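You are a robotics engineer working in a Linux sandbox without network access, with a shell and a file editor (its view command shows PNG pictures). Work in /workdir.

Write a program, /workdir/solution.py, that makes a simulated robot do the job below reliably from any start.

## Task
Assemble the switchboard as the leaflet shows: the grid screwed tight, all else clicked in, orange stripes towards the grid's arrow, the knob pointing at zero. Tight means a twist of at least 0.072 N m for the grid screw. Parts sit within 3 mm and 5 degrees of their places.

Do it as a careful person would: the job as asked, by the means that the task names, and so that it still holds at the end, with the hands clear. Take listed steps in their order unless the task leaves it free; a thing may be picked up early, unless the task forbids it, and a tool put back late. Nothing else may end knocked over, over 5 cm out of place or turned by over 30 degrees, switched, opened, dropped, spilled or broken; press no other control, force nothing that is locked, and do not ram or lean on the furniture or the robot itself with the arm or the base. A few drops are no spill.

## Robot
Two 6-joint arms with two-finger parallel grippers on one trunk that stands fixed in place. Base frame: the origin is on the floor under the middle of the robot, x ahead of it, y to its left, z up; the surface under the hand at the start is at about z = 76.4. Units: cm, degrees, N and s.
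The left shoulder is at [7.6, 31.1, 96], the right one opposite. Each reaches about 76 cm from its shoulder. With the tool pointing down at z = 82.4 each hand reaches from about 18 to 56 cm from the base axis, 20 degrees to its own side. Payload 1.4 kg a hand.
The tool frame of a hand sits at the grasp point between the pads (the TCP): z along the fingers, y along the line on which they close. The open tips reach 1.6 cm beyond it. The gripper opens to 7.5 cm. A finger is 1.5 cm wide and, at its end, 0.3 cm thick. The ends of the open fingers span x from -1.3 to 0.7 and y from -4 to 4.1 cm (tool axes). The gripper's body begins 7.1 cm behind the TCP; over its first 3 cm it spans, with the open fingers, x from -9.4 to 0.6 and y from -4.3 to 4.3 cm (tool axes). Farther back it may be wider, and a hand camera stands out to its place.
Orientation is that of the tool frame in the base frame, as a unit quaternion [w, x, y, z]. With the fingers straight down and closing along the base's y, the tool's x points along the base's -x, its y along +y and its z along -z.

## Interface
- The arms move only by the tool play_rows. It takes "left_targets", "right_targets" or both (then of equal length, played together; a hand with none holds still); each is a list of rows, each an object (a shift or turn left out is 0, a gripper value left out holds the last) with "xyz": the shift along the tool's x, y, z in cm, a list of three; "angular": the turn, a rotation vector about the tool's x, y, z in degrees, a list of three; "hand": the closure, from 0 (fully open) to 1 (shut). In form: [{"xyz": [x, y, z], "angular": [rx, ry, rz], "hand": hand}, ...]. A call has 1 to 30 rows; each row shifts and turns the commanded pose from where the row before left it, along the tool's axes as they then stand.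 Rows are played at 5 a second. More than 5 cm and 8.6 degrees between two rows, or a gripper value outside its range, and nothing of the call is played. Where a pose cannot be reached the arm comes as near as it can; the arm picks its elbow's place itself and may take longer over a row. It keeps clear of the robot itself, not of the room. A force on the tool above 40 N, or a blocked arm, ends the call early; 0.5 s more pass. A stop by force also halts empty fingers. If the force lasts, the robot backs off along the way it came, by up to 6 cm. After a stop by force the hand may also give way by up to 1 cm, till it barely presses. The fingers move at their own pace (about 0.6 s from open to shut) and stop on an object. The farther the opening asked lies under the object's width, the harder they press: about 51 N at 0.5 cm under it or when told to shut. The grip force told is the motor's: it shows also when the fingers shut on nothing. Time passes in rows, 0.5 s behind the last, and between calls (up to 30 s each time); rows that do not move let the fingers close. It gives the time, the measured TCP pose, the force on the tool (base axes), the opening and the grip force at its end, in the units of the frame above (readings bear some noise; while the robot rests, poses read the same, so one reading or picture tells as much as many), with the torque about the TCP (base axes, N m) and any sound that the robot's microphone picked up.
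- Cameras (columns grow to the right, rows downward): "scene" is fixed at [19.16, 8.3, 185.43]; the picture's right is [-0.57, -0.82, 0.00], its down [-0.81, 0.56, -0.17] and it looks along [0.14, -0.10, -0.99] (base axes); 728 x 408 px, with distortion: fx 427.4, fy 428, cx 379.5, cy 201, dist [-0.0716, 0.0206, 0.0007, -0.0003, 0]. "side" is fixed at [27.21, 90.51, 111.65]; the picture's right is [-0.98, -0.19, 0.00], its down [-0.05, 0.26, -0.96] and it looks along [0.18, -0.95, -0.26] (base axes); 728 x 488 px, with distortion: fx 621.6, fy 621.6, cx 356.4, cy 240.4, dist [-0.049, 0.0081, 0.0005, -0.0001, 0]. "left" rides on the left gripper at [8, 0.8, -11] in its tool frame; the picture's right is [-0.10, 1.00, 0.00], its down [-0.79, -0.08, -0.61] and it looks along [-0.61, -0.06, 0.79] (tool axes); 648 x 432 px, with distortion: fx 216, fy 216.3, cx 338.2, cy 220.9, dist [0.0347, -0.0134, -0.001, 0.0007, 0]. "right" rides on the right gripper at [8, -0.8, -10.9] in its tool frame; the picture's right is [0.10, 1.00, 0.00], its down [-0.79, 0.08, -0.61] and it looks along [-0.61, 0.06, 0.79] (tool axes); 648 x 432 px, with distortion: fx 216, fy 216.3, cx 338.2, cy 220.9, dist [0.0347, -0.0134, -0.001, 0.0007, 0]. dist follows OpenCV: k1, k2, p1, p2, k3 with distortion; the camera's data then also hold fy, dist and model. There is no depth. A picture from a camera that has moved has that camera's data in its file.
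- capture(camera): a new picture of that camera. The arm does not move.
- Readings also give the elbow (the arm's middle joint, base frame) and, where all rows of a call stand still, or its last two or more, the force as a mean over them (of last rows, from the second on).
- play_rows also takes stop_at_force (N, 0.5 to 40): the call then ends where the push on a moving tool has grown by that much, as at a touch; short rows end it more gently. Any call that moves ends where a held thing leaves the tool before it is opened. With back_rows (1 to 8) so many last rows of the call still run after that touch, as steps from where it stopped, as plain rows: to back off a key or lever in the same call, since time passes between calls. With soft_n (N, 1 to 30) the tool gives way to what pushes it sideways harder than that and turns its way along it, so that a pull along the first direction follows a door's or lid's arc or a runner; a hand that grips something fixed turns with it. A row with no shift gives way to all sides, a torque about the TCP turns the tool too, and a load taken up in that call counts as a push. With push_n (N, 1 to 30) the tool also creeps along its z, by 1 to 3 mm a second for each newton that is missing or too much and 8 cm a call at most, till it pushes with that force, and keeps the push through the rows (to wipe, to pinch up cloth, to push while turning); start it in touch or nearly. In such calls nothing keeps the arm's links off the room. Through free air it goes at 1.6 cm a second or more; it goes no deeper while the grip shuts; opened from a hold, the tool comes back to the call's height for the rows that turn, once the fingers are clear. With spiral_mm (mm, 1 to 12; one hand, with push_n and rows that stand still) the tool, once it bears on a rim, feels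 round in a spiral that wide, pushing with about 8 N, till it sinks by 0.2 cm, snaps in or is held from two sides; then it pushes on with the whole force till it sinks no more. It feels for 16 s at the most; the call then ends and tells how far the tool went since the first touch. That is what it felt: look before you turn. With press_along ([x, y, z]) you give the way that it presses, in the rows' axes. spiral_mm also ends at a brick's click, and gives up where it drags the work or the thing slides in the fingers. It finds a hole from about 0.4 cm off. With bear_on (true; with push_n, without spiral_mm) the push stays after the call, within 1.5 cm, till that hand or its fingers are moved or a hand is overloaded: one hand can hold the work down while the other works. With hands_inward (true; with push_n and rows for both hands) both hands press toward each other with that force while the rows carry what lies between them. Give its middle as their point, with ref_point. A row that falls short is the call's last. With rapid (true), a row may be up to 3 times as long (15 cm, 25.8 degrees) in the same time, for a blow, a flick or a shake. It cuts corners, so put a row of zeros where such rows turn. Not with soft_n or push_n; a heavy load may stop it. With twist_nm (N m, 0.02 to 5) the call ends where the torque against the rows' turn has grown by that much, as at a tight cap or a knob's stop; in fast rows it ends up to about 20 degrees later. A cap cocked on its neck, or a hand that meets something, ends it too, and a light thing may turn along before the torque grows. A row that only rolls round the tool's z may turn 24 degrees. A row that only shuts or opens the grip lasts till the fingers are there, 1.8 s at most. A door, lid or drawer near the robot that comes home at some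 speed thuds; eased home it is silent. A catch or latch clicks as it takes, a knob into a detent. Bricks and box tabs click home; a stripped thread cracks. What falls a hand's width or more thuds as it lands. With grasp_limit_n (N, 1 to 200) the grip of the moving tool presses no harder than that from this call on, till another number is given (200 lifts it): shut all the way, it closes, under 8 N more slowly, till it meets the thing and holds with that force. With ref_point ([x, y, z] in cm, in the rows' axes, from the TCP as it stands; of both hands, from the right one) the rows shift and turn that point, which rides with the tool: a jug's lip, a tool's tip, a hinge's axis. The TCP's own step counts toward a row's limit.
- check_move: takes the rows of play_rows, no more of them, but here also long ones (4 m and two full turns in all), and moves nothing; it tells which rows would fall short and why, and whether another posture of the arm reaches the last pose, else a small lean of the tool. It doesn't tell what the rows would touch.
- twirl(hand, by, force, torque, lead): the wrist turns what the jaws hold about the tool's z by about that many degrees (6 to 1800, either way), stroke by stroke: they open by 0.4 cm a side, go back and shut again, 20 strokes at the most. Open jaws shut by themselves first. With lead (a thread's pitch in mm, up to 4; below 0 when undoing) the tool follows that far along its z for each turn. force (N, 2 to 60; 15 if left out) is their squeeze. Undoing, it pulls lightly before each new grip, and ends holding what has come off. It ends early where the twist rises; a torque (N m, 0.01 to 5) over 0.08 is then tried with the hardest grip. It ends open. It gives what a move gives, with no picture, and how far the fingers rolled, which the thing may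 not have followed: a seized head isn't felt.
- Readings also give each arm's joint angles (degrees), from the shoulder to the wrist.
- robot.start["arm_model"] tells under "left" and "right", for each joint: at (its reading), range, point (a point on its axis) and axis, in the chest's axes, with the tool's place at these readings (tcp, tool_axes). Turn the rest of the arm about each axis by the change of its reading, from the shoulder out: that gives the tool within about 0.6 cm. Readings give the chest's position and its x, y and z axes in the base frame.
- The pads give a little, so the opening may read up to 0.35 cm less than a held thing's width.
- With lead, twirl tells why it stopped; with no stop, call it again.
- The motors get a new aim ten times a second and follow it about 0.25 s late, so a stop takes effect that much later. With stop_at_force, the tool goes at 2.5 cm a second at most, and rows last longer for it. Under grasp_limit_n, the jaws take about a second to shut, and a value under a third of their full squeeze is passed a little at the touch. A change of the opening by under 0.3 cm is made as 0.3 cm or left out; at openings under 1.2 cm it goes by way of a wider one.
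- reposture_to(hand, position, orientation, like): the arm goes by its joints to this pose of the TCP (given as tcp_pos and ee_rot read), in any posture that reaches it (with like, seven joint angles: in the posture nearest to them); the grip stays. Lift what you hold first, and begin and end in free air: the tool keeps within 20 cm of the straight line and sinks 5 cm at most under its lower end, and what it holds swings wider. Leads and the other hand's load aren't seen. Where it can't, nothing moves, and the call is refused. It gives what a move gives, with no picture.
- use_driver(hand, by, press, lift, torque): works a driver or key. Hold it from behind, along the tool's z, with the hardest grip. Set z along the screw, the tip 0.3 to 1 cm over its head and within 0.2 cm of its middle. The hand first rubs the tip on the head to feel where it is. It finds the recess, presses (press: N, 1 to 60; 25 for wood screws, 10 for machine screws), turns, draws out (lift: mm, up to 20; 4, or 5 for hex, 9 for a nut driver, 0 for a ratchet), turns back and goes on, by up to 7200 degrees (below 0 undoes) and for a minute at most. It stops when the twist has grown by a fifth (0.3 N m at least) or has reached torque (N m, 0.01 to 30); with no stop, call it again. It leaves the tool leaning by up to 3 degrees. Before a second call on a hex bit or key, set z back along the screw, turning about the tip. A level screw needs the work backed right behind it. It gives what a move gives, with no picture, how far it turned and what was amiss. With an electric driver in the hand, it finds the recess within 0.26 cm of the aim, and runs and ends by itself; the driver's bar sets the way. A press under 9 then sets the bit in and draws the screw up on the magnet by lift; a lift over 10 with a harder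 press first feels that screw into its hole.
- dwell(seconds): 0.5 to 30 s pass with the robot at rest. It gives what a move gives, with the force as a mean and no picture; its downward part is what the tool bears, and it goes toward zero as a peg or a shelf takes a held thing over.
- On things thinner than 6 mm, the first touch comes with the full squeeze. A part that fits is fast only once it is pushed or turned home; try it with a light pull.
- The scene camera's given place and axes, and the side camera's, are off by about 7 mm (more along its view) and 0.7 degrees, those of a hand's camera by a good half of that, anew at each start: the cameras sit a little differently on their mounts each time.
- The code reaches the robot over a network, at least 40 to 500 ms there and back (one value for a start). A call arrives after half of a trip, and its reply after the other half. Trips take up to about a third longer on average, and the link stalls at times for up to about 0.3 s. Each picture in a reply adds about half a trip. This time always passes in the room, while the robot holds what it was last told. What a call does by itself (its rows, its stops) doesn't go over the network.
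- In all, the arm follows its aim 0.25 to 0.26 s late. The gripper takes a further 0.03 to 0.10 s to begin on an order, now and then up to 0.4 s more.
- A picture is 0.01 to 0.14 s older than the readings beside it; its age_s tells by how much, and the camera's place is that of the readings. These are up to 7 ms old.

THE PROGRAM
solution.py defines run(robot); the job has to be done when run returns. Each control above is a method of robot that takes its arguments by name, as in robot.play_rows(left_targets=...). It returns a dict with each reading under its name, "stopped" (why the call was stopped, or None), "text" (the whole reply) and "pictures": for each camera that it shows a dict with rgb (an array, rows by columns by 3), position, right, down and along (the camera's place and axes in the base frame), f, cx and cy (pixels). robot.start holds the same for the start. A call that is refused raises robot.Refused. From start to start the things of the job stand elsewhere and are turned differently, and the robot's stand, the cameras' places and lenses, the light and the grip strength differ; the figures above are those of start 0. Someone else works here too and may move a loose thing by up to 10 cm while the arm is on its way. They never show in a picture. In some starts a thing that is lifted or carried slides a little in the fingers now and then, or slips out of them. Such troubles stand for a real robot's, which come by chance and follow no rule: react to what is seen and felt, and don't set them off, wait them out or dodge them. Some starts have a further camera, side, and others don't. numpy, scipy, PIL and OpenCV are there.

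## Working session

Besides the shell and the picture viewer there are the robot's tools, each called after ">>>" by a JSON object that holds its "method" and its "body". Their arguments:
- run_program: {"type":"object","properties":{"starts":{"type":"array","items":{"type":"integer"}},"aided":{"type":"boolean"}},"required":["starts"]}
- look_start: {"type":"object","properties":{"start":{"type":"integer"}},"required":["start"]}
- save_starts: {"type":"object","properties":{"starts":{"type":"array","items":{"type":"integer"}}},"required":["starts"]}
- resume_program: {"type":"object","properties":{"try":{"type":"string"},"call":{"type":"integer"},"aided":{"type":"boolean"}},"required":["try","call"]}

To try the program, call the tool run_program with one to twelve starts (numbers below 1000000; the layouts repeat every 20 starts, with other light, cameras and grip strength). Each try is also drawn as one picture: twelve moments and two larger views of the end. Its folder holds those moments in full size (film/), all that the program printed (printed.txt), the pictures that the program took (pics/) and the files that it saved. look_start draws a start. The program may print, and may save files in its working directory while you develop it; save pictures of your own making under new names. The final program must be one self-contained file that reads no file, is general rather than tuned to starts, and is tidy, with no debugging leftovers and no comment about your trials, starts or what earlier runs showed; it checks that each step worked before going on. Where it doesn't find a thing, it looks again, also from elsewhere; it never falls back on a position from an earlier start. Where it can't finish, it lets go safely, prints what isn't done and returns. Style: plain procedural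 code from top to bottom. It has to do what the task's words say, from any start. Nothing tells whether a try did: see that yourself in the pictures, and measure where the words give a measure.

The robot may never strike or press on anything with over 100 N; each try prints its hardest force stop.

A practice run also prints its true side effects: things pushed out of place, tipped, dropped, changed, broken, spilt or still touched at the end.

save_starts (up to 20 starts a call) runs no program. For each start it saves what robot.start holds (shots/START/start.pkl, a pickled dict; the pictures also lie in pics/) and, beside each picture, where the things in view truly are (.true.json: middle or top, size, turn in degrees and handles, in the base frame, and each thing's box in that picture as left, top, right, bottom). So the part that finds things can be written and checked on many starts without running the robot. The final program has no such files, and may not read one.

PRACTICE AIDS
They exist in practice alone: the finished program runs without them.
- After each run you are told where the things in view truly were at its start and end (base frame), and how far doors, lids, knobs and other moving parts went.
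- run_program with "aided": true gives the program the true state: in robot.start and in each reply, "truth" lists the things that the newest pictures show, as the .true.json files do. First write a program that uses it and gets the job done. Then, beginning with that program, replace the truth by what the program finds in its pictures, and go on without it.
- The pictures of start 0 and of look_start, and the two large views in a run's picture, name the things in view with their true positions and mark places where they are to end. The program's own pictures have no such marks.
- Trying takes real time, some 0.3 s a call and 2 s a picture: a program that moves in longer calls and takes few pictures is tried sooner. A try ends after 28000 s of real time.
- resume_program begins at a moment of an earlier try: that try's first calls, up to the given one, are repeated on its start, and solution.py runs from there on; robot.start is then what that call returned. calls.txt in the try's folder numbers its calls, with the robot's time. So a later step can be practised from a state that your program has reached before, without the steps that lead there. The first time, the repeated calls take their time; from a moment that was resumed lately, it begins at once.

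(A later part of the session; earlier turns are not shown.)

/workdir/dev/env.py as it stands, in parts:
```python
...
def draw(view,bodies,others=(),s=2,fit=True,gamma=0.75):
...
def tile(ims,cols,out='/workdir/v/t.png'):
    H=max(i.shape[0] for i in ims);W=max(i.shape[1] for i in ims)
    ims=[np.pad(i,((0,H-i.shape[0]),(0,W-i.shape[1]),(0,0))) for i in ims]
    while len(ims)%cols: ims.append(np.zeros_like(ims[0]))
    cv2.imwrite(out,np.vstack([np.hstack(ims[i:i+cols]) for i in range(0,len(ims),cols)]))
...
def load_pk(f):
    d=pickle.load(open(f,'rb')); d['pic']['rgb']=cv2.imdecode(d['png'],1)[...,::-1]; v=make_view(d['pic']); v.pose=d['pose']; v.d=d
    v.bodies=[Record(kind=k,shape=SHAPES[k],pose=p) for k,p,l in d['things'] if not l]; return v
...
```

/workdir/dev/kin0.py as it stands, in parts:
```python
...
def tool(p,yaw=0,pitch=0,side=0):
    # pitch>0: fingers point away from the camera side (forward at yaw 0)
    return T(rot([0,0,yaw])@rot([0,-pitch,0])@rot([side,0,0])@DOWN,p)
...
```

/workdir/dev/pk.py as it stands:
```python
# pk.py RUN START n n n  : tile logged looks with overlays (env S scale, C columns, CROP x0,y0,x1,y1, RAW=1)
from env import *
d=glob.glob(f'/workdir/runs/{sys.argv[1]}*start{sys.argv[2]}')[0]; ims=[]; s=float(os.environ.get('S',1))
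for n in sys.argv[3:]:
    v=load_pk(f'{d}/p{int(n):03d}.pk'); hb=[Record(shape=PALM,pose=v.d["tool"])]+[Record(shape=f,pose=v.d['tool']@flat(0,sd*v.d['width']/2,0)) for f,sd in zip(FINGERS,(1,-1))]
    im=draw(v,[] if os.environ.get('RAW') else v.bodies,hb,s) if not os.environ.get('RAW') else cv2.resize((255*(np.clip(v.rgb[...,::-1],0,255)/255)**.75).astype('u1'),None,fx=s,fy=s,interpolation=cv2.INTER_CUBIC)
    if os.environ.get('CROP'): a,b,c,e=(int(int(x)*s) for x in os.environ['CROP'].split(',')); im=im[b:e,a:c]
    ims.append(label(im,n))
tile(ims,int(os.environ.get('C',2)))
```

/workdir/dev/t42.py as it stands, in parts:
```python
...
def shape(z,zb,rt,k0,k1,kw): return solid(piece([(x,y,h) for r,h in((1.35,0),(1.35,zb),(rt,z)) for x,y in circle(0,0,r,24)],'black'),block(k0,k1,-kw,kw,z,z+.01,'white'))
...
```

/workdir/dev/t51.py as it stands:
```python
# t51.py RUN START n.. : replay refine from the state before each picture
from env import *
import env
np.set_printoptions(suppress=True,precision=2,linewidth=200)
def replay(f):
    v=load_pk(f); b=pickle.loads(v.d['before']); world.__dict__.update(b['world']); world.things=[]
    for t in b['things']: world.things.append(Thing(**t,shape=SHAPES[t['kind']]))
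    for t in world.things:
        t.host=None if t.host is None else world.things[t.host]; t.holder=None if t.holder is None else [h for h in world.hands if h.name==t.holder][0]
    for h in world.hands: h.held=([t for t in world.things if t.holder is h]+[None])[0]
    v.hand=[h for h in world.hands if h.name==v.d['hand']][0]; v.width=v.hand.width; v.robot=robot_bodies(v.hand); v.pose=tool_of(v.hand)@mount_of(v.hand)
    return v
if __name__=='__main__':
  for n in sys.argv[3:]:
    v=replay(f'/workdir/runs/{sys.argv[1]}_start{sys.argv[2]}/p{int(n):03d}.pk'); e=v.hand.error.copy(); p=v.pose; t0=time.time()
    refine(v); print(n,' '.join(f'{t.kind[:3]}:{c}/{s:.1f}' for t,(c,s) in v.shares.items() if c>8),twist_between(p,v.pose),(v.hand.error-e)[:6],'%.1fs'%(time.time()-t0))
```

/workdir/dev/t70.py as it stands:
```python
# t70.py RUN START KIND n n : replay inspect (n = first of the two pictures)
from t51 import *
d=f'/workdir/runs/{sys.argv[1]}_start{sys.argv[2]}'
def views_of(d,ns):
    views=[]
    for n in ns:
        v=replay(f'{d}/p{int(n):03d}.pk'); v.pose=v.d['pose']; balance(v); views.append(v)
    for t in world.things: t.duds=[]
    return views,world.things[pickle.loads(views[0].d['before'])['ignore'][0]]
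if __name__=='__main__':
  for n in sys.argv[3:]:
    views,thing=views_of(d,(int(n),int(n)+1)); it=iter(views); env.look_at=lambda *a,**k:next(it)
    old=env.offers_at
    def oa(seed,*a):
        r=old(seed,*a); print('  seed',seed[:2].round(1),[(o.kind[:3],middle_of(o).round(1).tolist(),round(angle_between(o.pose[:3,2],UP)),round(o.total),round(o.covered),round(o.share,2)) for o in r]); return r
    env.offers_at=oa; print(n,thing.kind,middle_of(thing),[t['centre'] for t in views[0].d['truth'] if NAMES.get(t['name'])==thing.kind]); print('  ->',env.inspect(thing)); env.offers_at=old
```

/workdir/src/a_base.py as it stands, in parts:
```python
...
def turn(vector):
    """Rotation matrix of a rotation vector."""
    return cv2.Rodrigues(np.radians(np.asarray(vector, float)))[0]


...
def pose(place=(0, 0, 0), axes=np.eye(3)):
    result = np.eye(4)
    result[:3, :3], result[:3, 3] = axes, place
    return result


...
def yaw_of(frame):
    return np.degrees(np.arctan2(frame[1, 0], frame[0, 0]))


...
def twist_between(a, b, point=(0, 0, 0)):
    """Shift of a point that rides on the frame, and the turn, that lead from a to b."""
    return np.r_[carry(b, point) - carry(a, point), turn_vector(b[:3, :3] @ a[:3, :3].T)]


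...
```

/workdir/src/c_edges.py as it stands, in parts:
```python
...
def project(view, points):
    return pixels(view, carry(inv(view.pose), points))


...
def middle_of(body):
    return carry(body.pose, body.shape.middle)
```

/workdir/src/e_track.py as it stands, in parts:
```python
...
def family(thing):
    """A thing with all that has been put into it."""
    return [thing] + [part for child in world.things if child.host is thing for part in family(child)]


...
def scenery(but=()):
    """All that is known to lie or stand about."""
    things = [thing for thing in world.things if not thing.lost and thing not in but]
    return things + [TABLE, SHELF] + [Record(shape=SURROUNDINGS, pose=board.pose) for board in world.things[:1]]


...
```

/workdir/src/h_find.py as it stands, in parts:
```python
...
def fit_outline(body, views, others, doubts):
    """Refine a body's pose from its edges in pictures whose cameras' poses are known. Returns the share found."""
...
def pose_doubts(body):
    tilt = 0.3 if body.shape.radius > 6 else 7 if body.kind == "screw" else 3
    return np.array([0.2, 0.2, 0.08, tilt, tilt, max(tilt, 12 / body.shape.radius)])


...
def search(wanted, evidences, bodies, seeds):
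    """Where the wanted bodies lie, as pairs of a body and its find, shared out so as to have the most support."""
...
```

```bash
cd /workdir; S=1 C=2 python dev/pk.py 040 10 134 135; cd dev; python - <<'E'
from t51 import *
for s,ns in ((10,(134,135,136)),(7,(113,114,115))):
  for n in ns:
    v=load_pk(f'/workdir/runs/040_start{s}/p{n:03d}.pk'); print(s,n,v.d['hand'],v.d['tool'][:3,3],'z',v.d['tool'][:3,2],[(t['centre'],t['yaw'],t['tilt']) for t in v.d['truth'] if t['name']=='surface box'],v.d['joints'][v.d['hand']=='right'].round())
E
cat ../src/f_moves.py | sed -n 1,137p
```

```text
10 134 left [ 47.51 -12.95  84.81] z [ 0.16 -0.57 -0.8 ] [([42.6, -12.1, 79.1], -75.0, 0)] [-43.  62.  46.  41.  19.  25.]
10 135 left [ 48.89 -14.81  84.3 ] z [ 0.19 -0.64 -0.75] [([42.7, -15.9, 79.1], -78.0, 0)] [-43.  64.  45.  34.  20.  26.]
10 136 right [45.93 -9.19 87.52] z [ 0.02 -0.1  -0.99] [([42.2, -14.6, 79.1], -73.0, 0)] [ 35.  50.  59.  74.   8. -61.]
7 113 left [36.    8.87 85.17] z [ 0.03 -0.52 -0.85] [([38.9, 8.0, 79.1], -87.0, 0)] [ -17.   20.  126.   26.   31. -109.]
7 114 left [35.85  7.72 83.77] z [ 0.02 -0.41 -0.91] [([38.1, 2.8, 79.1], -91.0, 0)] [ -21.   22.  123.   28.   23. -114.]
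7 115 left [35.71 13.06 86.76] z [ 0.06 -0.3  -0.95] [([38.1, 2.8, 79.1], -91.0, 0)] [ -15.   12.  125.   38.   17. -114.]


# ---------------------------------------------------------------- moving the arms

FULL_OPENING = 7.5


def note(reply):
    """Take over the readings of a reply."""
    world.reply = reply
    world.clicks += any(line.startswith("heard:") and ("snap" in line or "click" in line) for line in reply["text"].split("\n"))
    for hand in world.hands:
        hand.read = pose(reply[hand.name + "_tcp_pos"],
                         Rotation.from_quat(np.roll(reply[hand.name + "_ee_rot"], -1)).as_matrix())
        hand.width, hand.squeeze = reply[hand.name + "_width"], reply[hand.name + "_grip_force"]
        hand.force = np.array(reply.get(hand.name + "_mean force", reply[hand.name + "_ft_force"]), float)
        hand.torque = np.array(reply[hand.name + "_torque"], float)
        if hand.last_read is None or np.abs(hand.read - hand.last_read).max() > 0.025:
            hand.last_read = hand.read
            note_joints(hand, arm_joints(inv(hand.shoulder) @ shifted(hand.read, -hand.bias)))
    return reply


def meet_robot(robot):
    world.robot, start = robot, robot.start
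    chest = pose(start["chest position"], np.transpose(start["chest axes"]))
    for name in ("left", "right"):
        points = carry(chest, start["arm_model"][name]["point"])
        world.hands.append(Record(name=name, shoulder=flat(*points[0, :2], points[1, 2]), error=ERROR_MEAN.copy(),
                                  slot=new_slot(ERROR_DOUBT), joints=np.zeros(6), last_read=None, aim=None, held=None,
                                  sightings=[], bias=np.zeros(3), parked=True, calibrated=False))
    note(start)
    for hand in world.hands:
        hand.mount = inv(hand.read) @ make_view(start["pictures"][hand.name]).pose


def mean_pose(frames):
    return nudged(frames[0], np.median([twist_between(frames[0], frame) for frame in frames], axis=0))


def reckoned_mount(hand):
    """The camera's pose on the tool as the motors reckon it, and the constant shift that the tool's reading bears."""
    reads, cameras = np.swapaxes(hand.sightings, 0, 1)
    mount = mean_pose(inv(reads) @ cameras)
    slopes = np.dstack([reads[:, :3, :3], np.tile(np.eye(3), (len(reads), 1, 1))]).reshape(-1, 6)
    misses = (reads - cameras @ inv(mount))[:, :3, 3].ravel()
    shifts = np.linalg.solve(slopes.T @ slopes + np.diag(np.repeat((0, 0.15), 3)), slopes.T @ misses)
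    return pose(-shifts[:3]) @ mount, shifts[3:]


def take_view(hand):
    """A picture from the hand's camera. Its place is steadier than the tool's reading, so the joints follow it."""
    view = make_view(world.robot.capture(camera=hand.name)["pictures"][hand.name])
    hand.sightings.append((hand.read, view.pose))
    mount, hand.bias = reckoned_mount(hand)
    note_joints(hand, arm_joints(inv(hand.shoulder) @ view.pose @ inv(mount)))
    view.hand, view.width, view.pose = hand, hand.width, tool_of(hand) @ mount_of(hand)
    view.robot = robot_bodies(hand)
    return view


def between(start, end, step=4.5, swing=8.0):
    """Poses along the straight way from one pose to another, the first left out."""
    twist = twist_between(start, end)
    count = int(max(1, np.ceil(max(norm(twist[:3]) / step, norm(twist[3:]) / swing))))
    return [nudged(start, twist * (index + 1) / count) for index in range(count)]


def rows_through(hand, joints):
    """Rows that lead through these postures. A small miss of the last aim is mostly chance, so only a share of it
    is made up for."""
    rows, last = [], hand.shoulder @ arm_pose(hand.joints)
    if hand.aim is not None:
        miss = twist_between(last, hand.aim)
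        last = nudged(last, miss * np.interp(norm(miss[:3]) + norm(miss[3:]) / 8, (0.2, 0.5), (0.55, 0)))
    for frame in hand.shoulder @ arm_pose(np.array(joints)):
        for stop in between(last, frame, 4.9, 8.5):
            step = inv(last) @ stop
            rows.append(dict(xyz=step[:3, 3].tolist(), angular=turn_vector(step).tolist()))
            last = stop
    hand.aim = last
    return rows


def play(hand, rows, **options):
    """Plays rows; tells whether they all ran."""
    aim, hand.aim = hand.aim, None
    for first in range(0, len(rows), 30):
        try:
            reply = note(world.robot.play_rows(**{hand.name + "_targets": rows[first:first + 30]}, **options))
        except world.robot.Refused:
            return False
        if reply["stopped"] or "out of reach" in reply["text"]:
            world.stop = reply["text"]
            return False
    hand.aim = None if "push_n" in options else aim
    return True


def slide(hand, *tools, step=4.5, swing=8.0, **options):
    """Move the tool straight through these true poses, unless that would stretch the arm; tells whether it got there."""
    way = [tool_of(hand)]
    for tool in tools:
        way += between(way[-1], tool, step, swing)
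    joints, world.stop = joints_for(hand, way[1:]), ""
    if joint_room(joints[-1]) < min(-2, joint_room(hand.joints) - 0.5):
        return False
    return play(hand, rows_through(hand, joints), **options)


def settle(hand, tool, within=0.07, tries=4):
    """The joints' friction leaves the tool a little off its aim: close the gap. Tells whether nothing was in the way."""
    for _ in range(tries):
        miss = twist_between(tool_of(hand), tool)
        if norm(miss[:3] * (1, 1, 0.7)) < within and norm(miss[3:]) < 8 * within:
            break
        if not slide(hand, tool) or norm(hand.force) > 22:
            return False
    return True


def closure(opening):
    return float(np.clip(1 - opening / FULL_OPENING, 0, 1))


def set_opening(hand, opening, **options):
    play(hand, [dict(hand=closure(opening))], **options)


def calibrate_camera(hand):
    """Measure how the camera sits on the hand; tells whether enough of the fingers' outline showed."""
    views = []
    for opening in (3.0, 5.0, FULL_OPENING):
        set_opening(hand, opening)
        views.append(take_view(hand))
    hand.mount, world.doubt[hand.slot, hand.slot][MOUNT, MOUNT], share = fit_mount(reckoned_mount(hand)[0], views)
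    return share > 0.55
```

View /workdir/v/t.png

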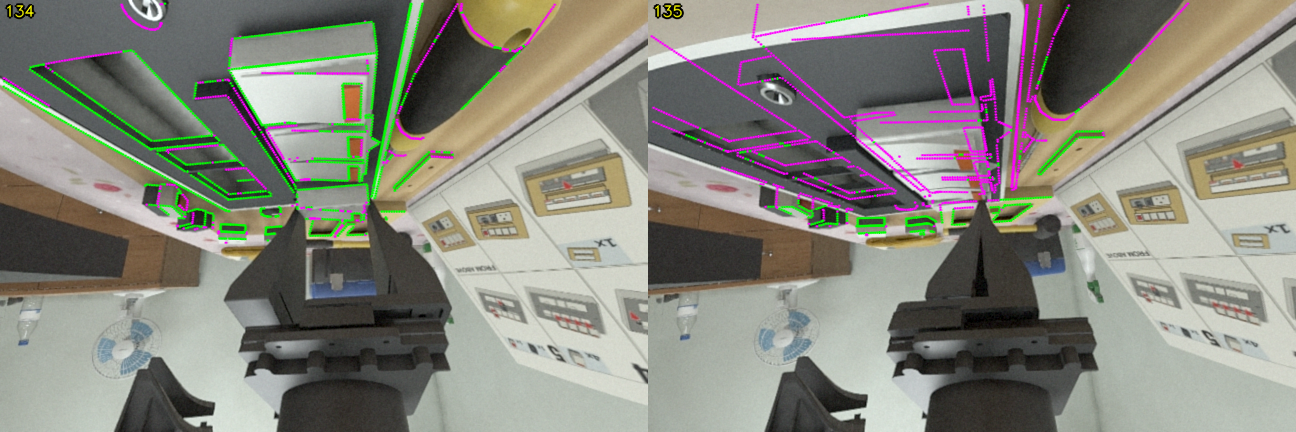

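```bash
cd /workdir; for s in 22 5 6 7 10 11 12 13 14 16 17 18; do awk -v S=$s '/FIT [a-z]+$/{k=$NF} /plan .* HOME/{match($0,/hold [0-9]+/); hold=substr($0,RSTART+5,RLENGTH-5); hand=$4; hs=""; n=0} /press [0-9]+ /&&k!="screw"&&k!="grid"{match($0,/\[[^]]*\]/); F=substr($0,RSTART+1,RLENGTH-2); split(F,f," "); if($4==4){n++} else if($4!=3) hs=hs" "$4($5=="True"?"*":"")($(NF-1)=="z"?"t":"")":"sprintf("%.0f",sqrt(f[1]^2+f[2]^2))} /click_in/{hs=hs" ci="substr($4,1,1)} /put_home/&&k!="screw"&&k!="grid"{match($0,/TRUE.*/); t=substr($0,RSTART+7,RLENGTH); gsub(/[][]/," ",t); split(t,g," "); print hold, substr(k,1,3), S, "n"n, hs, ($4=="True"?"":"FALSE"), (g[3]>0.12||g[3]<-0.12?"dz"g[3]:"")}' runs/040_start$s/log.txt; done | sort -n | awk '$1>=17 || /ci=F|FALSE|dz|n[2-9]/' | tr '\n' '|' | sed 's/  */ /g'; echo; grep -h "plan .* HOME" runs/040_start*/log.txt | wc -l
```

```text
0 fus 11 n1 10:1 19*:1 dz0.15|0 fus 18 n1 10:1 19*:1 dz0.13|0 ind 11 n3 10:1 19:2 30:3 19*t:1 ci=T |0 pla 12 n1 30*t:4 ci=T dz0.19|0 reg 11 n2 30*t:2 ci=T |0 roc 12 n1 10:1 19*:1 dz0.15|0 roc 13 n5 10:2 19:2 30*:4 |0 roc 14 n3 10:1 19:2 30*:3 |0 roc 16 n1 10:1 19:2 30*:4 dz0.16|0 roc 6 n18 FALSE |0 roc 6 n4 10:1 19:3 30*:3 |0 soc 14 n3 30*t:4 ci=T |6 fus 10 n3 10:1 19*:4 |6 fus 13 n1 10:1 19:2 30:4 19*t:2 ci=T dz0.14|6 fus 17 n1 10:1 19:2 30*:4 dz0.14|6 fus 6 n1 10:1 19*:1 dz0.13|6 ind 10 n3 10:1 19:3 30:6 19*t:3 ci=T |6 ind 11 n0 FALSE dz0.57|6 ind 14 n4 10:0 19*:1 dz0.13|6 ind 22 n6 10:2 19*:4 |6 ind 6 n3 10:1 19*:0 |6 pla 10 n18 FALSE dz-0.15|6 pla 11 n0 FALSE |6 pla 14 n4 30*t:3 ci=T |6 pla 16 n4 19*t:3 ci=T dz0.18|6 pla 17 n7 30*t:4 ci=T dz0.15|6 pla 22 n4 30*t:4 ci=T dz0.14|6 pla 5 n3 30*t:4 ci=T dz0.19|6 pla 7 n18 FALSE |6 roc 11 n1 10:1 19:3 30*:5 dz0.17|6 roc 11 n3 10:1 19:3 30:6 30*t:4 ci=T |6 roc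 12 n0 FALSE dz0.23|6 roc 12 n1 10:1 19*:1 dz0.16|6 roc 13 n6 10:1 19:1 30:2 30*t:2 ci=T |6 roc 14 n1 10:1 19:4 30*:5 dz0.13|6 roc 14 n3 10:1 19:3 30:5 8*t:1 ci=T dz0.13|6 roc 17 n3 10:1 19*:1 dz0.16|6 roc 17 n6 10:1 19:1 30:1 30*t:3 ci=T |6 roc 18 n3 10:2 19*:1 dz0.16|6 roc 18 n5 10:1 19:1 30*:2 |6 roc 22 n1 10:0 19*:1 dz0.14|6 roc 6 n1 10:1 19*:3 dz0.14|6 roc 6 n3 10:1 19*:0 dz0.14|6 roc 6 n9 10:1 19:1 30:1 30*t:1 ci=T |6 roc 7 n1 10:2 19*:3 dz0.17|6 roc 7 n4 10:1 19*:3 dz0.16|6 roc 7 n4 10:1 19:3 30:5 dz0.15|6 roc 7 n4 10:2 19:4 30:4 19*t:2 ci=T |6 soc 5 n0 FALSE dz0.51|12 ind 11 n0 FALSE dz0.67|12 kno 10 n3 30*t:5 ci=T |12 kno 12 n2 30*t:4 ci=T |12 kno 16 n3 19*t:3 ci=T |12 pla 11 n0 FALSE |12 pla 11 n0 FALSE |12 pla 11 n0 FALSE |12 pla 6 n2 30*t:3 ci=T dz0.15|12 pla 7 n18 FALSE dz-0.14|12 roc 10 n1 10:0 19:1 30:2 19*t:2 ci=T dz0.14|12 roc 17 n3 10:0 19:1 30*:2 |12 roc 18 n5 10:0 19*:0 |18 ind 13 n3 10:2 19:5 30:8 19*t:5 ci=T |18 ind 17 n3 10:3 19:5 30:7 30*t:7 ci=T |18 ind 18 n8 10:3 19:4 30:7 19*t:4 ci=T |18 ind 5 n1 10:2 19:5 30:7 30*t:5 ci=T |18 kno 17 n1 30*t:5 ci=T |18 kno 18 n1 30*t:5 ci=T |18 pla 10 n18 FALSE |18 pla 11 n0 FALSE |18 pla 13 n4 30*t:4 ci=T dz0.13|18 pla 7 n0 FALSE dz3.35|18 reg 16 n1 19*t:4 ci=T |18 roc 10 n1 10:0 19*:1 |18 roc 12 n0 FALSE dz-0.17|18 roc 12 n0 FALSE dz0.72|18 roc 16 n1 10:1 19:3 30*:4 |18 roc 22 n1 10:1 19:1 30:4 30*t:4 ci=T |18 roc 22 n1 10:2 19:5 30:8 30t:6 ci=T |18 soc 10 n1 30*t:6 ci=T |24 reg 18 n1 19*t:5 ci=T |24 roc 12 n1 10:3 19:4 30:8 30*t:8 ci=T |24 roc 16 n6 10:0 19:4 30*:7 |24 roc 5 n2 10:1 19:2 30*:4 |24 soc 16 n1 19*t:5 ci=T |24 soc 18 n1 30*t:4 ci=T |30 fus 7 n1 10:2 19:5 30:6 30t:6 ci=F FALSE dz0.44|30 ind 22 n0 FALSE dz0.18|30 roc 22 n3 10:1 19:3 30*:6 |30 roc 5 n2 10:1 19*:3 |36 fus 5 n4 10:3 19:5 30:5 19*t:5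 ci=T |36 ind 11 n0 FALSE dz0.66|36 roc 10 n1 10:2 19:4 30:7 30t:5 ci=F FALSE dz0.26|
180
```

```bash
cd /workdir/dev; cat > t73.py <<'E'
# held part's estimate error at line-up, in the hand's level frame, and the number of taps
from t51 import *
import re
R=[]
for d in glob.glob(f'/workdir/runs/{sys.argv[1]}_start*'):
    L=open(d+'/log.txt').read().split('\n'); k=None
    for i,l in enumerate(L):
        m=re.search(r'FIT (\w+)$',l)
        if m: k=m.group(1)
        m=re.search(r'\. p(\d+) ',l)
        if m: last=int(m.group(1))
        if 'line_up True' in l:
            v=load_pk(f'{d}/p{last:03d}.pk'); tool=v.d['tool']; dd=np.array(re.search(r'TRUE d\[(.*?)\]',l).group(1).split(),float) if 'TRUE' in l else None
            n=0
            for x in L[i+1:]:
                if 'press 4' in x: n+=1
                elif 'press' in x or 'put_home' in x or 'line_up' in x or '. p' in x: break
            A=turn((0,0,yaw_of(tool))); G=[p for kk,p,_ in v.d['things'] if kk=='grid'][0]
            if dd is not None: R.append((k,n,*(A.T@dd),np.degrees(np.arcsin(tool[2,0])),A[:,0]@G[:3,1],d[-2:],*(G[:3,:3].T@dd)[:2]))
for k in ('grid','screw','rocker','fuse','indicator','socket','regulator','knob','plate'):
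    r=[x for x in R if x[0]==k]; a=np.array([x[2:5] for x in r]); print(k,len(r),'mean',a.mean(0),'sd',a.std(0),'grid frame',np.mean([x[8:10] for x in r],0),'taps',np.bincount([min(x[1],7) for x in r])[1:])
for n in range(1,7):
    r=[x for x in R if x[0] in LOOKALIKES[0] and x[1]==n]
    if r: print(n,len(r),np.mean([x[2:5] for x in r],0),'pitch',np.round([x[5] for x in r]).astype(int).tolist()[:14],'dir',np.round([x[6] for x in r]).astype(int).tolist()[:14])
print([(x[1],np.round(x[2:4],2).tolist(),round(x[6]),x[7]) for x in R if x[0]=='plate'])
E
python t73.py 040; sed -n 1,45p ../src/b_models.py | grep -n "D = \|^ .*=.*," | head -12 | cut -c1-200; sed -n 50,76p ../src/b_models.py | cut -c1-190
```

```text
grid 14 mean [-0.01 -0.02  0.02] sd [0.04 0.04 0.04] grid frame [ 0.   -0.01] taps [10  2  0  1  0  1]
screw 24 mean [ 0.01  0.02 -0.02] sd [0.07 0.05 0.05] grid frame [0.01 0.01] taps [20  1  0  0  0  0  3]
rocker 55 mean [0.07 0.01 0.06] sd [0.05 0.04 0.05] grid frame [-0.01  0.04] taps [25  2  9  5  3 11]
fuse 10 mean [0.03 0.01 0.07] sd [0.05 0.04 0.12] grid frame [ 0.02 -0.02] taps [8 0 1 1]
indicator 11 mean [0.04 0.02 0.09] sd [0.04 0.03 0.05] grid frame [-0.02  0.02] taps [2 1 5 1 0 2]
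socket 12 mean [0.02 0.02 0.04] sd [0.05 0.04 0.06] grid frame [-0.02 -0.01] taps [11  0  1]
regulator 12 mean [0.04 0.01 0.09] sd [0.06 0.04 0.04] grid frame [-0.01 -0.02] taps [11  1]
knob 12 mean [ 0.01 -0.02 -0.01] sd [0.07 0.02 0.06] grid frame [ 0. -0.] taps [9 1 2]
plate 23 mean [ 0.01  0.01 -0.07] sd [0.06 0.04 0.03] grid frame [-0.   -0.02] taps [ 2  2  1  4  0 14]
1 35 [0.06 0.01 0.06] pitch [1, -5, -11, 24, -5, -18, 17, 6, 7, 1, -16, 7, 31, -3] dir [1, 1, 1, 1, -1, -1, 1, -1, -1, -1, 1, 1, -1, 1]
2 3 [ 0.08 -0.02  0.02] pitch [-23, -30, 18] dir [-1, -1, 1]
3 15 [0.07 0.01 0.08] pitch [-29, 6, 7, -5, -10, 17, 7, 1, 7, 1, -5, 18, -5, -4] dir [-1, -1, -1, 1, 1, 1, 1, 1, 1, 1, 1, 1, 1, 1]
4 7 [ 0.04 -0.01  0.07] pitch [6, 6, 7, 37, 5, -5, 1] dir [1, 1, 1, 1, 1, 1, 1]
5 3 [ 0.09  0.05 -0.01] pitch [-5, -11, 1] dir [1, 1, 1]
6 13 [0.08 0.01 0.07] pitch [6, -23, -5, 6, 5, 7, 5, 17, -5, 1, 0, -1, -5] dir [1, 1, 1, 1, 1, 1, 1, 1, 1, 1, 1, 1, 1]
[(1, [0.09, -0.01], -1, '12'), (4, [-0.02, -0.0], -1, '22'), (4, [-0.02, -0.05], -1, '16'), (6, [0.09, 0.06], -1, 't7'), (6, [0.11, 0.06], -1, 't7'), (6, [0.13, 0.03], -1, 't7'), (6, [0.04, 0.05], -1, 't7'), (6, [-0.04, 0.05], -1, 't7'), (6, [0.01, 0.06], -1, 't7'), (6, [0.06, -0.08], -1, '10'), (6, [0.07, -0.0], -1, '10'), (6, [0.04, -0.02], -1, '10'), (6, [-0.02, -0.02], 1, '10'), (6, [-0.01, 0.01], 1, '10'), (6, [-0.02, 0.03], 1, '10'), (6, [-0.04, 0.08], 1, '10'), (2, [0.05, 0.05], 1, '10'), (6, [0.04, -0.02], -1, '17'), (1, [-0.05, -0.02], -1, '17'), (3, [0.04, -0.07], -1, 't5'), (4, [-0.0, 0.01], -1, '14'), (4, [-0.12, 0.02], -1, '13'), (2, [-0.09, -0.01], -1, 't6')]
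7:D = dict(bx=7.75, by=9.35, bz=3.6, bw=0.35, bf=0.3, bl=0.6, blz=3.1, py=7.8, pr=0.65, pz=3.1, pz0=1.6, ph=0.26,
8:         gx=7.3, gy=8.9, gt=0.52, hx=0.65, hy=5.0, hz=1.28, r0=1.86, r1=5.94, sy=6.4, dv=0.1, pitch=2.6, gh=0.335, gpy=7.8, a0=6.38, a1=7.15, ay=0.75,
9:         mbx=2.05, mby=0.1, mbz=1.43, mz=2.7, mx=2.3, my=1.24, mwy=2.55,
10:         plx=8.11, ply=9.72, pt=1.7, pr0=1.49, pr1=6.26, pwy=6.6, phx=0.7, phy=5.95, pth=0.43, pz2=2.62,
11:         rx=2.0, ry=1.1, rz1=3.27, rz0=2.7, ox0=1.2, ox1=1.8, oy=0.75, ot=0.05,
12:         ix=1.2, iy=0.76, iz=3.07, fx=1.52, fy=0.76, fz=3.12, s0=1.05, s0r=0.37, s1x=-0.88, s1y=0.98, s1r=0.26,
13:         shr=0.3, shz=3.6, sx0=1.68, sx1=2.15, sy0=0.7, sy1=2.22, kr=1.35, kz=1.4, k0=0.2, k1=1.16, kw=0.11,
14:         cr=0.4, cz=1.2, cs=0.17, ct=1.6, st0=12.3, st1=14.75, sty0=-11.0, sty1=-3.0, stz=0.55, bdx=17, bdy=38)
18:    w, X, Y, Z = D['bw'], D['bx'], D['by'], D['bz']
19:    pieces = [slab(7.5, 9.1, 0, D['bf'], "white")]
21:        pieces += [rounded_bar(-X, X, Y, s, Y - w, w, 0, Z, "white"),
29:    t, r0, r1, sy, py, h, X, Y = D['gt'], D['r0'], D['r1'], D['sy'], D['gpy'], D['gh'], D['gx'], D['gy']
                   block(s * r1, s * 7.8, -wy, wy, u, t, "gold"), block(-7.8, 7.8, s * wy, s * 9, u, t, "gold")]
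    return solid(*pieces)


def module_shape(half_y, paint, *details):
    return solid(slab(D['mbx'], half_y - D['mby'], 0, D['mbz'], "slate"), slab(D['mx'], half_y, D['mbz'], D['mz'], paint), *details)


def make_shapes():
    z = D['mz']
    top = lambda x: D['rz0'] + (D['rz1'] - D['rz0']) * (x + D['rx']) / (2 * D['rx'])
    return dict(
        table=solid(block(-60, 150, -150, 150, -5, 0, "cloth")),
        board=solid(slab(D['bdx'], D['bdy'], -0.9, 0, "wood"), block(D['st0'], D['st1'], D['sty0'], D['sty1'], 0, D['stz'], "wood"),
                    *[block(2, 14, y - 0.4, y + 0.4, 0, 0.8, "wood") for y in (16.5, 32.5)]),
        box=box_shape(), grid=grid_shape(), plate=plate_shape(),
        rocker=module_shape(D['my'], "white", piece([(x, y, h) for y in (-D['ry'], D['ry']) for x in (-D['rx'], D['rx']) for h in (z - 0.2, top(x))], "white"),
                            piece([(x, y, top(x) + d) for y in (-D['oy'], D['oy']) for x in (D['ox0'], D['ox1']) for d in (0, D['ot'])], "orange")),
        indicator=module_shape(D['my'], "white", slab(D['ix'], D['iy'], z, D['iz'], "red")),
        fuse=module_shape(D['my'], "black", slab(D['fx'], D['fy'], z, D['fz'], "slate")),
        socket=module_shape(D['mwy'], "white", disc(D['s0'], 0, D['s0r'], z, z + 0.01, "hole"), *[disc(D['s1x'], s * D['s1y'], D['s1r'], z, z + 0.01, "hole") for s in (-1, 1)]),
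        regulator=module_shape(D['mwy'], "grey", disc(0, 0, D['shr'], z, D['shz'], "grey"), *[block(D['sx0'], D['sx1'], s * D['sy0'], s * D['sy1'], z, z + 0.03, "orange") for s in (-1, 1)]),
        knob=solid(piece([(x, y, h) for radius, h in ((1.35, 0), (1.35, 1.36), (1.19, 1.57)) for x, y in circle(0, 0, radius, 24)], "black"),
                   block(0.2, 1.16, -0.11, 0.11, 1.57, 1.58, "white")),
        driver=solid(*[piece([(x, y, 1.55 + z) for y, radius in ends for x, z in circle(0, 0, radius, 10)], paint)
                       for paint, *ends in (("yellow", (10.1, 1.2), (8.4, 1.6)), ("black", (8.4, 1.6), (4.8, 1.6), (2.3, 1.2)),
                                            ("yellow", (2.3, 1.2), (0.1, 1.1)), ("steel", (0.1, 0.26), (-8.8, 0.26)),
```

```bash
cd /workdir; for s in 22 5 6 7 10 11 12 13 14 16 17 18; do awk -v S=$s '/FIT [a-z]+$/{k=$NF; if(k=="rocker")r++} /line_up/{hs=""; match($0,/TRUE d\[[^]]*\]/); d=substr($0,RSTART+6,RLENGTH-6)} /press 4 /&&(k=="rocker"||k=="indicator"){hs=hs" "substr($NF,1,4)} /press 10 /{if(split(hs,a," ")>2) print S,substr(k,1,1) r,d,hs; hs=""}' runs/040_start$s/log.txt; done | sed -E 's/ +/ /g; s/\[ /[/g; s/ \]/]/g' | sort -k2,2; echo; for s in 22 5 6 10 12 13 14 16 17; do awk -v S=$s '/FIT [a-z]+$/{k=$NF} /line_up/{if(hs!="")print S,d,hs; hs=""; match($0,/TRUE d\[[^]]*\]/); d=substr($0,RSTART+6,RLENGTH-6)} /press 4 /&&k=="plate"{hs=hs" "$NF} END{print S,d,hs}' runs/040_start$s/log.txt; done | sed -E 's/ +/ /g; s/\[ /[/g; s/ \]/]/g'
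```

```text
10 i4 [0.06 -0.11 0.15] 1.21 1.16 0.88
11 i4 [-0.02 0.02 0.12] 1.38 1.34 0.97
13 i4 [0.03 0.03 0.1] 1.42 1.44 0.88
14 i4 [-0. 0.06 0.08] 1.40 1.39 1.38 0.89
17 i4 [0. 0.04 0.02] 1.39 1.43 0.99
22 i4 [-0.06 0.12 0.08] 1.37 1.40 1.18 1.35 1.34 0.91
6 i4 [-0.06 0.03 0.13] 1.26 1.29 0.96
11 r2 [0.01 0.11 0.11] 1.44 1.42 1.08
13 r2 [-0.08 0.14 -0.07] 1.37 1.34 1.39 1.33 0.84
14 r2 [0. 0.06 0.18] 1.33 1.33 1.33 1.30 1.33 0.69
17 r2 [0.03 0.08 0.08] 1.32 1.36 1.34 1.34 1.22 0.97
18 r2 [-0.05 0.09 0.03] 1.45 1.44 1.41 1.39 1.04
6 r2 [0.01 0.12 0.09] 1.41 1.43 0.79
7 r2 [-0.01 0.09 0.11] 1.51 1.49 1.45 1.01
13 r3 [0.02 0.11 0.06] 1.36 1.29 1.32 1.31 1.36 0.92
14 r3 [-0.02 0.09 0.15] 1.34 1.34 0.85
17 r3 [0.08 0.08 0.04] 1.33 1.41 0.88
18 r3 [-0.01 0.09 0.06] 1.36 1.39 0.90
22 r3 [0.01 -0.04 -0.02] 1.12 1.46 1.12
6 r3 [0.05 -0.04 0.05] 1.45 1.51 1.46 1.06
7 r3 [-0.07 0.03 0.09] 1.42 1.44 1.39 0.95
11 r4 [0.06 0.1 0.09] 1.20 1.50 1.22 1.19
14 r4 [-0.04 -0.01 0.11] 1.43 1.42 0.94
16 r4 [-0.07 0.26 0.] 1.38 1.34 1.40 1.36 1.39 0.97
17 r4 [0.02 0.13 0.03] 1.45 1.42 0.98
18 r4 [-0.01 0.04 0.] 1.46 1.44 1.47 1.42 1.17
6 r4 [-0.03 0.12 0.08] 1.38 1.31 0.93
7 r4 [0.01 -0.01 0.13] 1.46 1.47 1.39 0.90

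22 [0. 0.02 -0.13] 0.68 0.64 0.71 0.39
5 [-0.07 -0.04 -0.1] 0.80 0.78 0.42
6 [-0.02 0.09 -0.06] 0.69 0.34
10 [-0.06 -0.08 -0.12] 0.79 0.66 0.78 0.75 0.75 0.67
10 [0.02 -0.07 -0.11] 0.71 0.72 0.77 0.70 0.74 0.67
10 [-0.01 -0.04 -0.04] 0.74 0.67 0.69 0.70 0.77 0.74
10 [0.02 -0.01 -0.05] 0.67 0.73 0.73 0.62 0.74 0.68
10 [-0.01 -0.01 -0.08] 0.65 0.62 0.69 0.73 0.63 0.76
10 [-0.02 -0.03 -0.04] 0.74 0.74 0.62 0.78 0.74 0.61
10 [-0.06 -0.06 -0.06] 0.73 0.80 0.75 0.76 0.74 0.66
10 [-0.06 0.03 -0.04] 0.69 0.77
12 [-0.01 -0.09 -0.07] 0.40
13 [0.02 0.12 -0.1] 0.62 0.59 0.67 0.35
14 [0.01 -0. -0.05] 0.73 0.76 0.57 0.30
16 [-0.05 0.02 -0.07] 0.47 0.82 0.80 0.44
17 [-0.02 -0.04 -0.11] 0.71 0.78 0.70 0.73 0.75 0.67
17 [-0.02 0.05 -0.13] 0.39
```

```bash
cd /workdir; L=14 ./sec 040 18 plate; echo; L=22 W=140 ./sec 040 11 plate; echo;  for s in 11 12 5 22; do grep -B4 "line_up False" runs/040_start$s/log.txt | grep -v "pla:\|plate" | sed -E 's/ +/ /g; s/\[ /[/g; s/ \]/]/g; s/^ //' | cut -d' ' -f2- | cut -c1-120 | grep -v "^--" | head -14; echo; done
```

```text
c862 FIT plate
c866 inspect False plate[48.1, -33.2, 78.8] yaw 0 tilt 0 TRUE d[0.24 0.01 -0.04] yaw 1 tilt 0
c866 seek plate
c870 seek -> True
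c870 plate[48.2, -33.2, 78.8] yaw 0 tilt 0 TRUE d[0.23 0.19 -0.04] yaw 1 tilt 0
c874 inspect False plate[48.2, -33.2, 78.8] yaw 0 tilt 0 TRUE d[0.23 0.17 -0.04] yaw 1 tilt 0
c874 seek plate
c878 seek -> True
c878 plate[48.2, -33.2, 78.7] yaw 0 tilt 0 TRUE d[0.32 0.2 0.] yaw 1 tilt 0
c882 inspect False plate[48.2, -33.2, 78.7] yaw 0 tilt 0 TRUE d[0.31 0.19 0.] yaw 1 tilt 0
c882 seek plate
c886 seek -> True
c886 plate[48.2, -33.2, 78.7] yaw 0 tilt 0 TRUE d[0.32 0.19 -0.] yaw 1 tilt 0
c890 inspect False plate[48.2, -33.2, 78.7] yaw 0 tilt 0 TRUE d[0.32 0.18 -0.] yaw 1 tilt 0

c820 FIT plate
c822 afresh box [-0.05 0.15 -0. 0.01 0. -0.02] 53/0.63
c824 inspect True plate[47.4, -15.0, 78.8] yaw -2 tilt 0 TRUE d[-0.23 -0.1 -0.03] yaw -2 tilt 0
c824 plan right HOME cost 1.3 tilt 12 hold 12 w1.4 open 3.0 pad [0.4 1.22] away [0. 0. 3.5]
c834 afresh board [0. 0.23 0. -0. -0. 0.03] 50/1.00
c834 take True w 1.51 g 50.8 slip [0.04 0.01 -0.05 0.23 -0.05 0.32] TRUE d[-0.19 -0. -0.05] yaw -2 tilt 0
c849 line_up False off [0.37 -0.14 2.39 -1.79 -1.23 0.52] TRUE d[-0.05 -0.04 -0.05] yaw 1 tilt 3
c849 put_home False off [0.37 -0.14 2.39 -1.79 -1.23 0.52] TRUE d[-0.05 -0.04 -0.05] yaw 1 tilt 3
c856 set_down plate[37.1, -13.5, 78.6] yaw 1 tilt 0
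c860 inspect True plate[37.2, -13.6, 78.8] yaw 1 tilt 1 TRUE d[-0.2 -0.07 -0.08] yaw 1 tilt 0
c860 plan right HOME cost 1.3 tilt 11 hold 12 w1.4 open 3.0 pad [0.4 1.22] away [0. 0. 3.5]
c870 take True w 1.51 g 51.2 slip [-0.06 0.01 -0.07 -0.06 -0.24 -0.08] TRUE d[-0.19 -0.01 -0.14] yaw 1 tilt 0
c882 afresh plate [0. -0.03 -0.02 -1.64 -0.5 0.22] 322/0.60
c885 afresh plate [0.04 -0.04 0.03 -3.56 -0.46 0.28] 316/0.70
c885 line_up False off [0.39 -0.05 2.36 -2.15 -1.01 0.25] TRUE d[-0.07 -0.05 -0.01] yaw 1 tilt 3
c885 put_home False off [0.39 -0.05 2.36 -2.15 -1.01 0.25] TRUE d[-0.07 -0.05 -0.01] yaw 1 tilt 3
c892 set_down plate[37.1, -13.5, 78.6] yaw 1 tilt 0
c896 inspect True plate[37.0, -13.7, 78.8] yaw 1 tilt 0 TRUE d[-0.25 -0.13 -0.06] yaw 1 tilt 0
c896 plan right HOME cost 1.6 tilt 18 hold 18 w1.4 open 3.0 pad [0.4 1.22] away [0. 0. 3.5]
c907 take True w 1.51 g 51.3 slip [0.05 0.01 -0.12 -0.37 0.09 0.19] TRUE d[-0.23 0.09 -0.04] yaw 1 tilt 0
c909 . p213 r pla:350/0.5 
c919 . p216 r pla:334/0.6 reg:40/0.4 

c153 refit 0.58 cov 60 [-0.09 -0. -0.02 0.16 -0.02 0.]
c158 take True w 0.5 g 50.6 slip [0.06 0. -0.07 0. 0.04 0.] TRUE d[0.73 -3.6 -3.13] yaw -112 tilt 78
c159 said: stopped in row 22 (right hand): the held thing left the tool
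c159 travel FAILED right
c159 line_up False off [0.25 0.21 -2.7 6.33 -17.68 16.17] TRUE d[12.84 -3.87 -0.65] yaw -112 tilt 78
c593 . p137 r ind:89/0.7 
c593 take True w 4.51 g 51.6 slip [-0.11 0.01 0.17 0.16 0.18 -0.39] TRUE d[0.19 -0.04 0.16] yaw -89 tilt 72
c595 . p138 r ind:90/0.4 fus:72/0.3 MISSED fuse 
c598 settle FAILED F [-4. -5. 24.]
c598 line_up False off [0.17 0.72 2.28 2. -0.3 0.42] TRUE d[-0.69 -1.21 0.66] yaw -3 tilt 1
c620 . p144 l ind:96/0.7 
c620 take True w 4.51 g 51.0 slip [-0.05 -0.01 -0.04 -0.1 -0.29 -0.12] TRUE d[0. 0.08 0.03] yaw -24 tilt 0
c622 . p145 l ind:94/0.6 
c625 settle FAILED F [-2. -4. 27.]

c481 take True w 4.5 g 57.1 slip [-0.01 0. 0.02 0.16 -1.09 0.01] TRUE d[-0.16 0.14 0.1] yaw 1 tilt 0
c483 afresh box [1.12 -0.76 0.04 0.07 0.07 -0.48] 655/0.76
c483 . p110 l roc:69/0.6 
c483 slide FAILED left room -7 F [-0. -0. -1.]
c483 line_up False off [0.05 0.33 3.63 -1.2 -4.04 2.06] TRUE d[0.05 -0.03 0.23] yaw 3 tilt 5
c537 . p125 l roc:83/0.7 
c537 take True w 4.5 g 57.5 slip [0.01 0. -0.07 0.05 -1.45 0.15] TRUE d[-0.15 0.12 0.01] yaw -0 tilt 0
c539 . p126 l roc:43/0.4 roc:75/0.6 
c542 settle FAILED F [-5. 4. 21.]
c542 line_up False off [-0.14 0.28 2.44 0.95 -0.25 0.68] TRUE d[0.24 0.2 0.72] yaw 2 tilt 4
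c562 . p132 r roc:58/0.6 
c562 take True w 4.5 g 57.2 slip [0.35 -0.01 -0.06 -0.09 -1.02 -0.17] TRUE d[0.16 -0.32 -0.24] yaw 37 tilt 0
c564 . p133 r roc:67/0.0 MISSED rocker 
c564 sight FAILED rocker (np.int64(67), 0)

c724 . p148 r soc:92/0.8 
c724 take True w 4.51 g 56.3 slip [0.01 0.01 0.05 0.04 -0.74 0.3] TRUE d[-0.2 -1.02 -0.02] yaw -1 tilt 0
c726 . p149 r gri:135/0.2 soc:79/0.8 MISSED grid 
c729 settle FAILED F [1. 6. 25.]
c729 line_up False off [-0.08 -0.45 2.25 -1.25 -0.09 0.34] TRUE d[0.21 0.02 0.51] yaw -1 tilt 3

c650 . p144 r ind:41/0.8 
c650 take True w 4.51 g 57.4 slip [0.3 0.03 -0.4 0.24 0.07 0.36] TRUE d[-0.11 -0.19 0.03] yaw 121 tilt 90
c652 . p145 r ind:72/0.8 
c655 . p146 r ind:69/0.8 
c655 line_up False off [0.01 -0.01 1.87 0.21 -0.12 -0.15] TRUE d[-0.02 0. 0.18] yaw -2 tilt 1
```

```bash
cd /workdir/dev; cat > nxt.sh <<'E'
#!/bin/bash
# nxt.sh RUN START : first picture number of each failed inspect
awk '/\. p[0-9]+ /{match($0,/\. p[0-9]+/); p=substr($0,RSTART+3,RLENGTH-3)} /inspect False/{k=$5; sub(/\[.*/,"",k); match($0,/TRUE d\[[^]]*\]/); d=substr($0,RSTART+7,RLENGTH-8); split(d,a," "); if(RSTART&&a[1]^2+a[2]^2<1.5) printf "%d(%s) ",p-1,substr(k,1,3)}' /workdir/runs/$1_start$2/log.txt; echo
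E
chmod +x nxt.sh; for s in 22 5 6 7 10 11 12 13 14 16 17 18; do echo -n "$s: "; ./nxt.sh 040 $s; done; python t70.py 040 16 120 124 | sed 's/np.float64//g'
```

```text
22: 186(pla) 190(pla) 
5: 
6: 183(pla) 
7: 117(fus) 
10: 138(roc) 
11: 
12: 155(fus) 163(fus) 
13: 
14: 
16: 120(fus) 124(fus) 134(fus) 
17: 
18: 173(pla) 177(pla) 181(pla) 185(pla) 189(pla) 
120 fuse [39.11  1.5  78.52] [[39.1, 1.2, 78.5]]
  seed [39.1  1.5] [('fus', [39.0, 1.6, 78.7], 89, 21770, 10923, (0.45))]
  -> True
124 fuse [39.12  1.53 78.63] [[39.1, 1.2, 78.5]]
  seed [39.1  1.5] [('fus', [39.0, 1.6, 78.8], 89, 21500, 10843, (0.42))]
  -> False
```

```bash
cd /workdir/dev; python t70.py 040 18 173 | sed 's/np.float64//g'; python t70.py 040 22 186 | sed 's/np.float64//g'; python t70.py 040 6 183 | sed 's/np.float64//g'; cat > t74.py <<'E'
from t70 import *
ims=[]
for st,n in zip(sys.argv[2::2],sys.argv[3::2]):
    views,thing=views_of(f'/workdir/runs/{sys.argv[1]}_start{st}',(int(n),int(n)+1)); others=scenery(family(thing))
    o=Record(kind=thing.kind,shape=thing.shape,pose=thing.pose); print(fit_outline(o,views,others,pose_doubts(o)),twist_between(thing.pose,o.pose,thing.shape.middle))
    for v in views:
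        im=draw(v,[o],v.robot+others,2); c=2*project(v,middle_of(o)); r=int(2*216*o.shape.radius*1.1/norm(middle_of(o)-v.pose[:3,3])); x,y=int(max(c[0]-r,0)),int(max(c[1]-r,0))
        ims.append(cv2.resize(im[y:y+2*r,x:x+2*r],(380,380),interpolation=cv2.INTER_AREA))
tile(ims,4)
E
python t74.py 040 18 173 16 124
```

```text
173 plate [ 48.12 -33.19  78.75] [[48.5, -33.5, 78.7]]
  seed [ 48.1 -33.2] []
  -> False
186 plate [ 58.74 -37.4   78.75] [[58.5, -36.8, 78.7]]
  seed [ 58.7 -37.4] [('pla', [58.8, -37.3, 78.8], 0, 36847, 31300, (0.95))]
  -> True
183 plate [ 53.46 -22.91  78.75] [[53.4, -23.5, 78.7]]
  seed [ 53.5 -22.9] []
  -> False
0.9543859649122807 [ 0.08  0.02 -0.01 -0.01  0.33 -0.03]
0.5143884892086331 [-0.03  0.13 -0.14 -0.72  1.54 -0.05]
```

View /workdir/v/t.png

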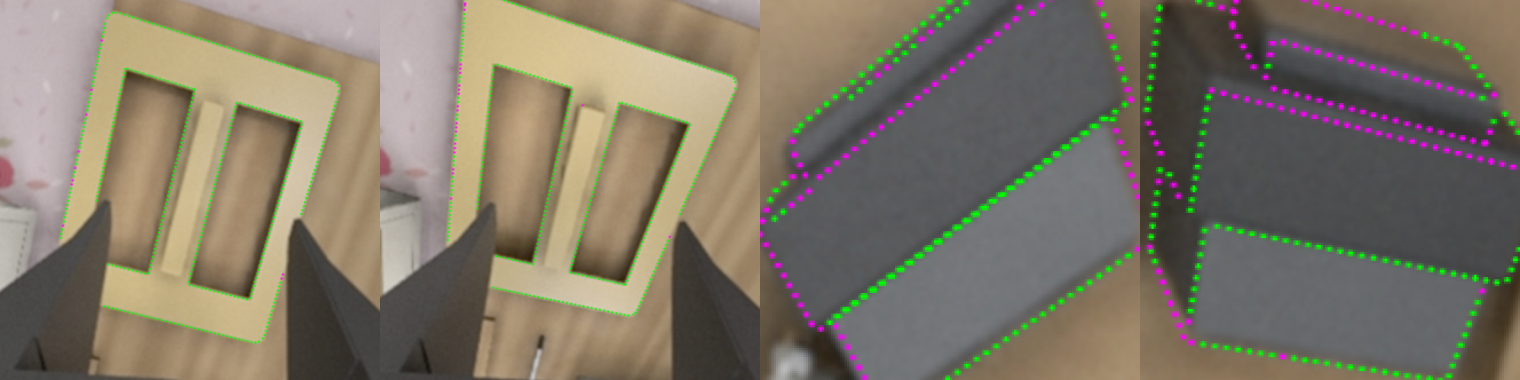

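```bash
cd /workdir/dev; cat st.py; cat t64.py | head -30; ../fn obstacles scenery gaps; grep -n "SHELF\|LEAFLET" ../src/*.py | head -8 | cut -c1-220; ls ../runs/040_start16/*.state | xargs -n1 basename | tr '\n' ' '; S=1 C=2 python pk.py 040 16 140 141
```

```text
from env import *
import env
np.set_printoptions(suppress=True,linewidth=200,precision=2)
env.Thing.__module__='env'
def load_state(f):
    d=pickle.load(open(f,'rb')); world.__dict__.update(d['world'])
    for t in world.things: t.shape=SHAPES[t.kind]
    return d
# screw planner check; upright screws are also tried as lying on the board
from t23 import *
import multiprocessing as mp
def job(n):
    true_world(n); box,grid=the('box')[0],the('grid')[0]; G=box.pose@flat(0,0,3.1); grid.pose=G; out=[]
    for part,y in zip(the('screw'),(7.8,-7.8)):
        seat=G@flat(0,y,-.2); o=''
        if part.pose[2,2]>.99 and y<0:
            R=turn((0,0,37*n))@turn((0,78,0)); part.pose=pose(np.r_[box.pose[:2,3]+(9.5,-11),77.6]-R@part.shape.middle,R); o='*'
        for k in range(4):
            p=plan_move(part,seat)
            if p is None: o+=' !!NONE'; break
            tl=angle_between((part.pose@p.grip)[:3,2],-UP)
            if p.home: o+=f" {p.hand.name[0]}{tl:.0f}>H{angle_between((seat@p.spin@p.grip)[:3,2],-UP):.0f}@{carry(p.hold,p.centre)[0]:.1f}"; break
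            o+=f" {p.hand.name[0]}{tl:.0f}>"; part.pose=p.rest
        else: o+=' !!LOOP'
        part.pose=seat; out.append(o)
    return f'{n}'+'|'.join(out)
if __name__=='__main__': print(*mp.Pool(2).map(job,range(20)),sep=' ; ')
def obstacles(*but):
    return scenery(but + tuple(hand.held for hand in world.hands))

def scenery(but=()):
    """All that is known to lie or stand about."""
    things = [thing for thing in world.things if not thing.lost and thing not in but]
    return things + [TABLE, SHELF] + [Record(shape=SURROUNDINGS, pose=board.pose) for board in world.things[:1]]

def gaps(points, bodies, most=4.0):
    """Each point's distance from the nearest body, up to a limit."""
    result = np.full(len(points), most)
    low, high = points.min(0) - most, points.max(0) + most
    for body in bodies:
        shape, middle = body.shape, middle_of(body)
        if norm(middle - np.clip(middle, low, high)) > shape.radius:
            continue
        local = (points - body.pose[:3, 3]) @ body.pose[:3, :3]
        near = np.flatnonzero(np.maximum(shape.low - local, local - shape.high).max(1) < result)
        if len(near):
            heights = shape.planes[:, :3] @ local[near].T.astype(np.float32) + shape.planes[:, 3:]
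            result[near] = np.minimum(result[near], np.maximum.reduceat(heights, shape.first).min(0))
    return result

../src/e_track.py:8:SHELF = Record(shape=solid(block(-15, 17.2, -45, 45, 79.7, 87, "other")), pose=np.eye(4))
../src/e_track.py:146:    bodies = hand_bodies(hand) + [Record(shape=SHELF.shape, pose=flat(0.8, 0, 0))]
../src/e_track.py:157:    return things + [TABLE, SHELF] + [Record(shape=SURROUNDINGS, pose=board.pose) for board in world.things[:1]]
../src/h_find.py:428:    height_at = relief([body for body in bodies if body is not SHELF], seed,
../src/j_plan.py:140:    least = min(0.9, gaps(corners, [SHELF]).min() - 0.12)
../src/j_plan.py:141:    ways = [way for way in ways if min(gaps(corners + shift, [SHELF]).min() for shift in (way / 3, way, way + 3 * UP)) > least]
133screw.state 191tighten.state 246tighten.state 360rocker.state 394rocker.state 427rocker.state 455rocker.state 509fuse.state 52grid.state 569indicator.state 590socket.state 618regulator.state 651knob.state 690plate.state 85screw.state ready.state 
```

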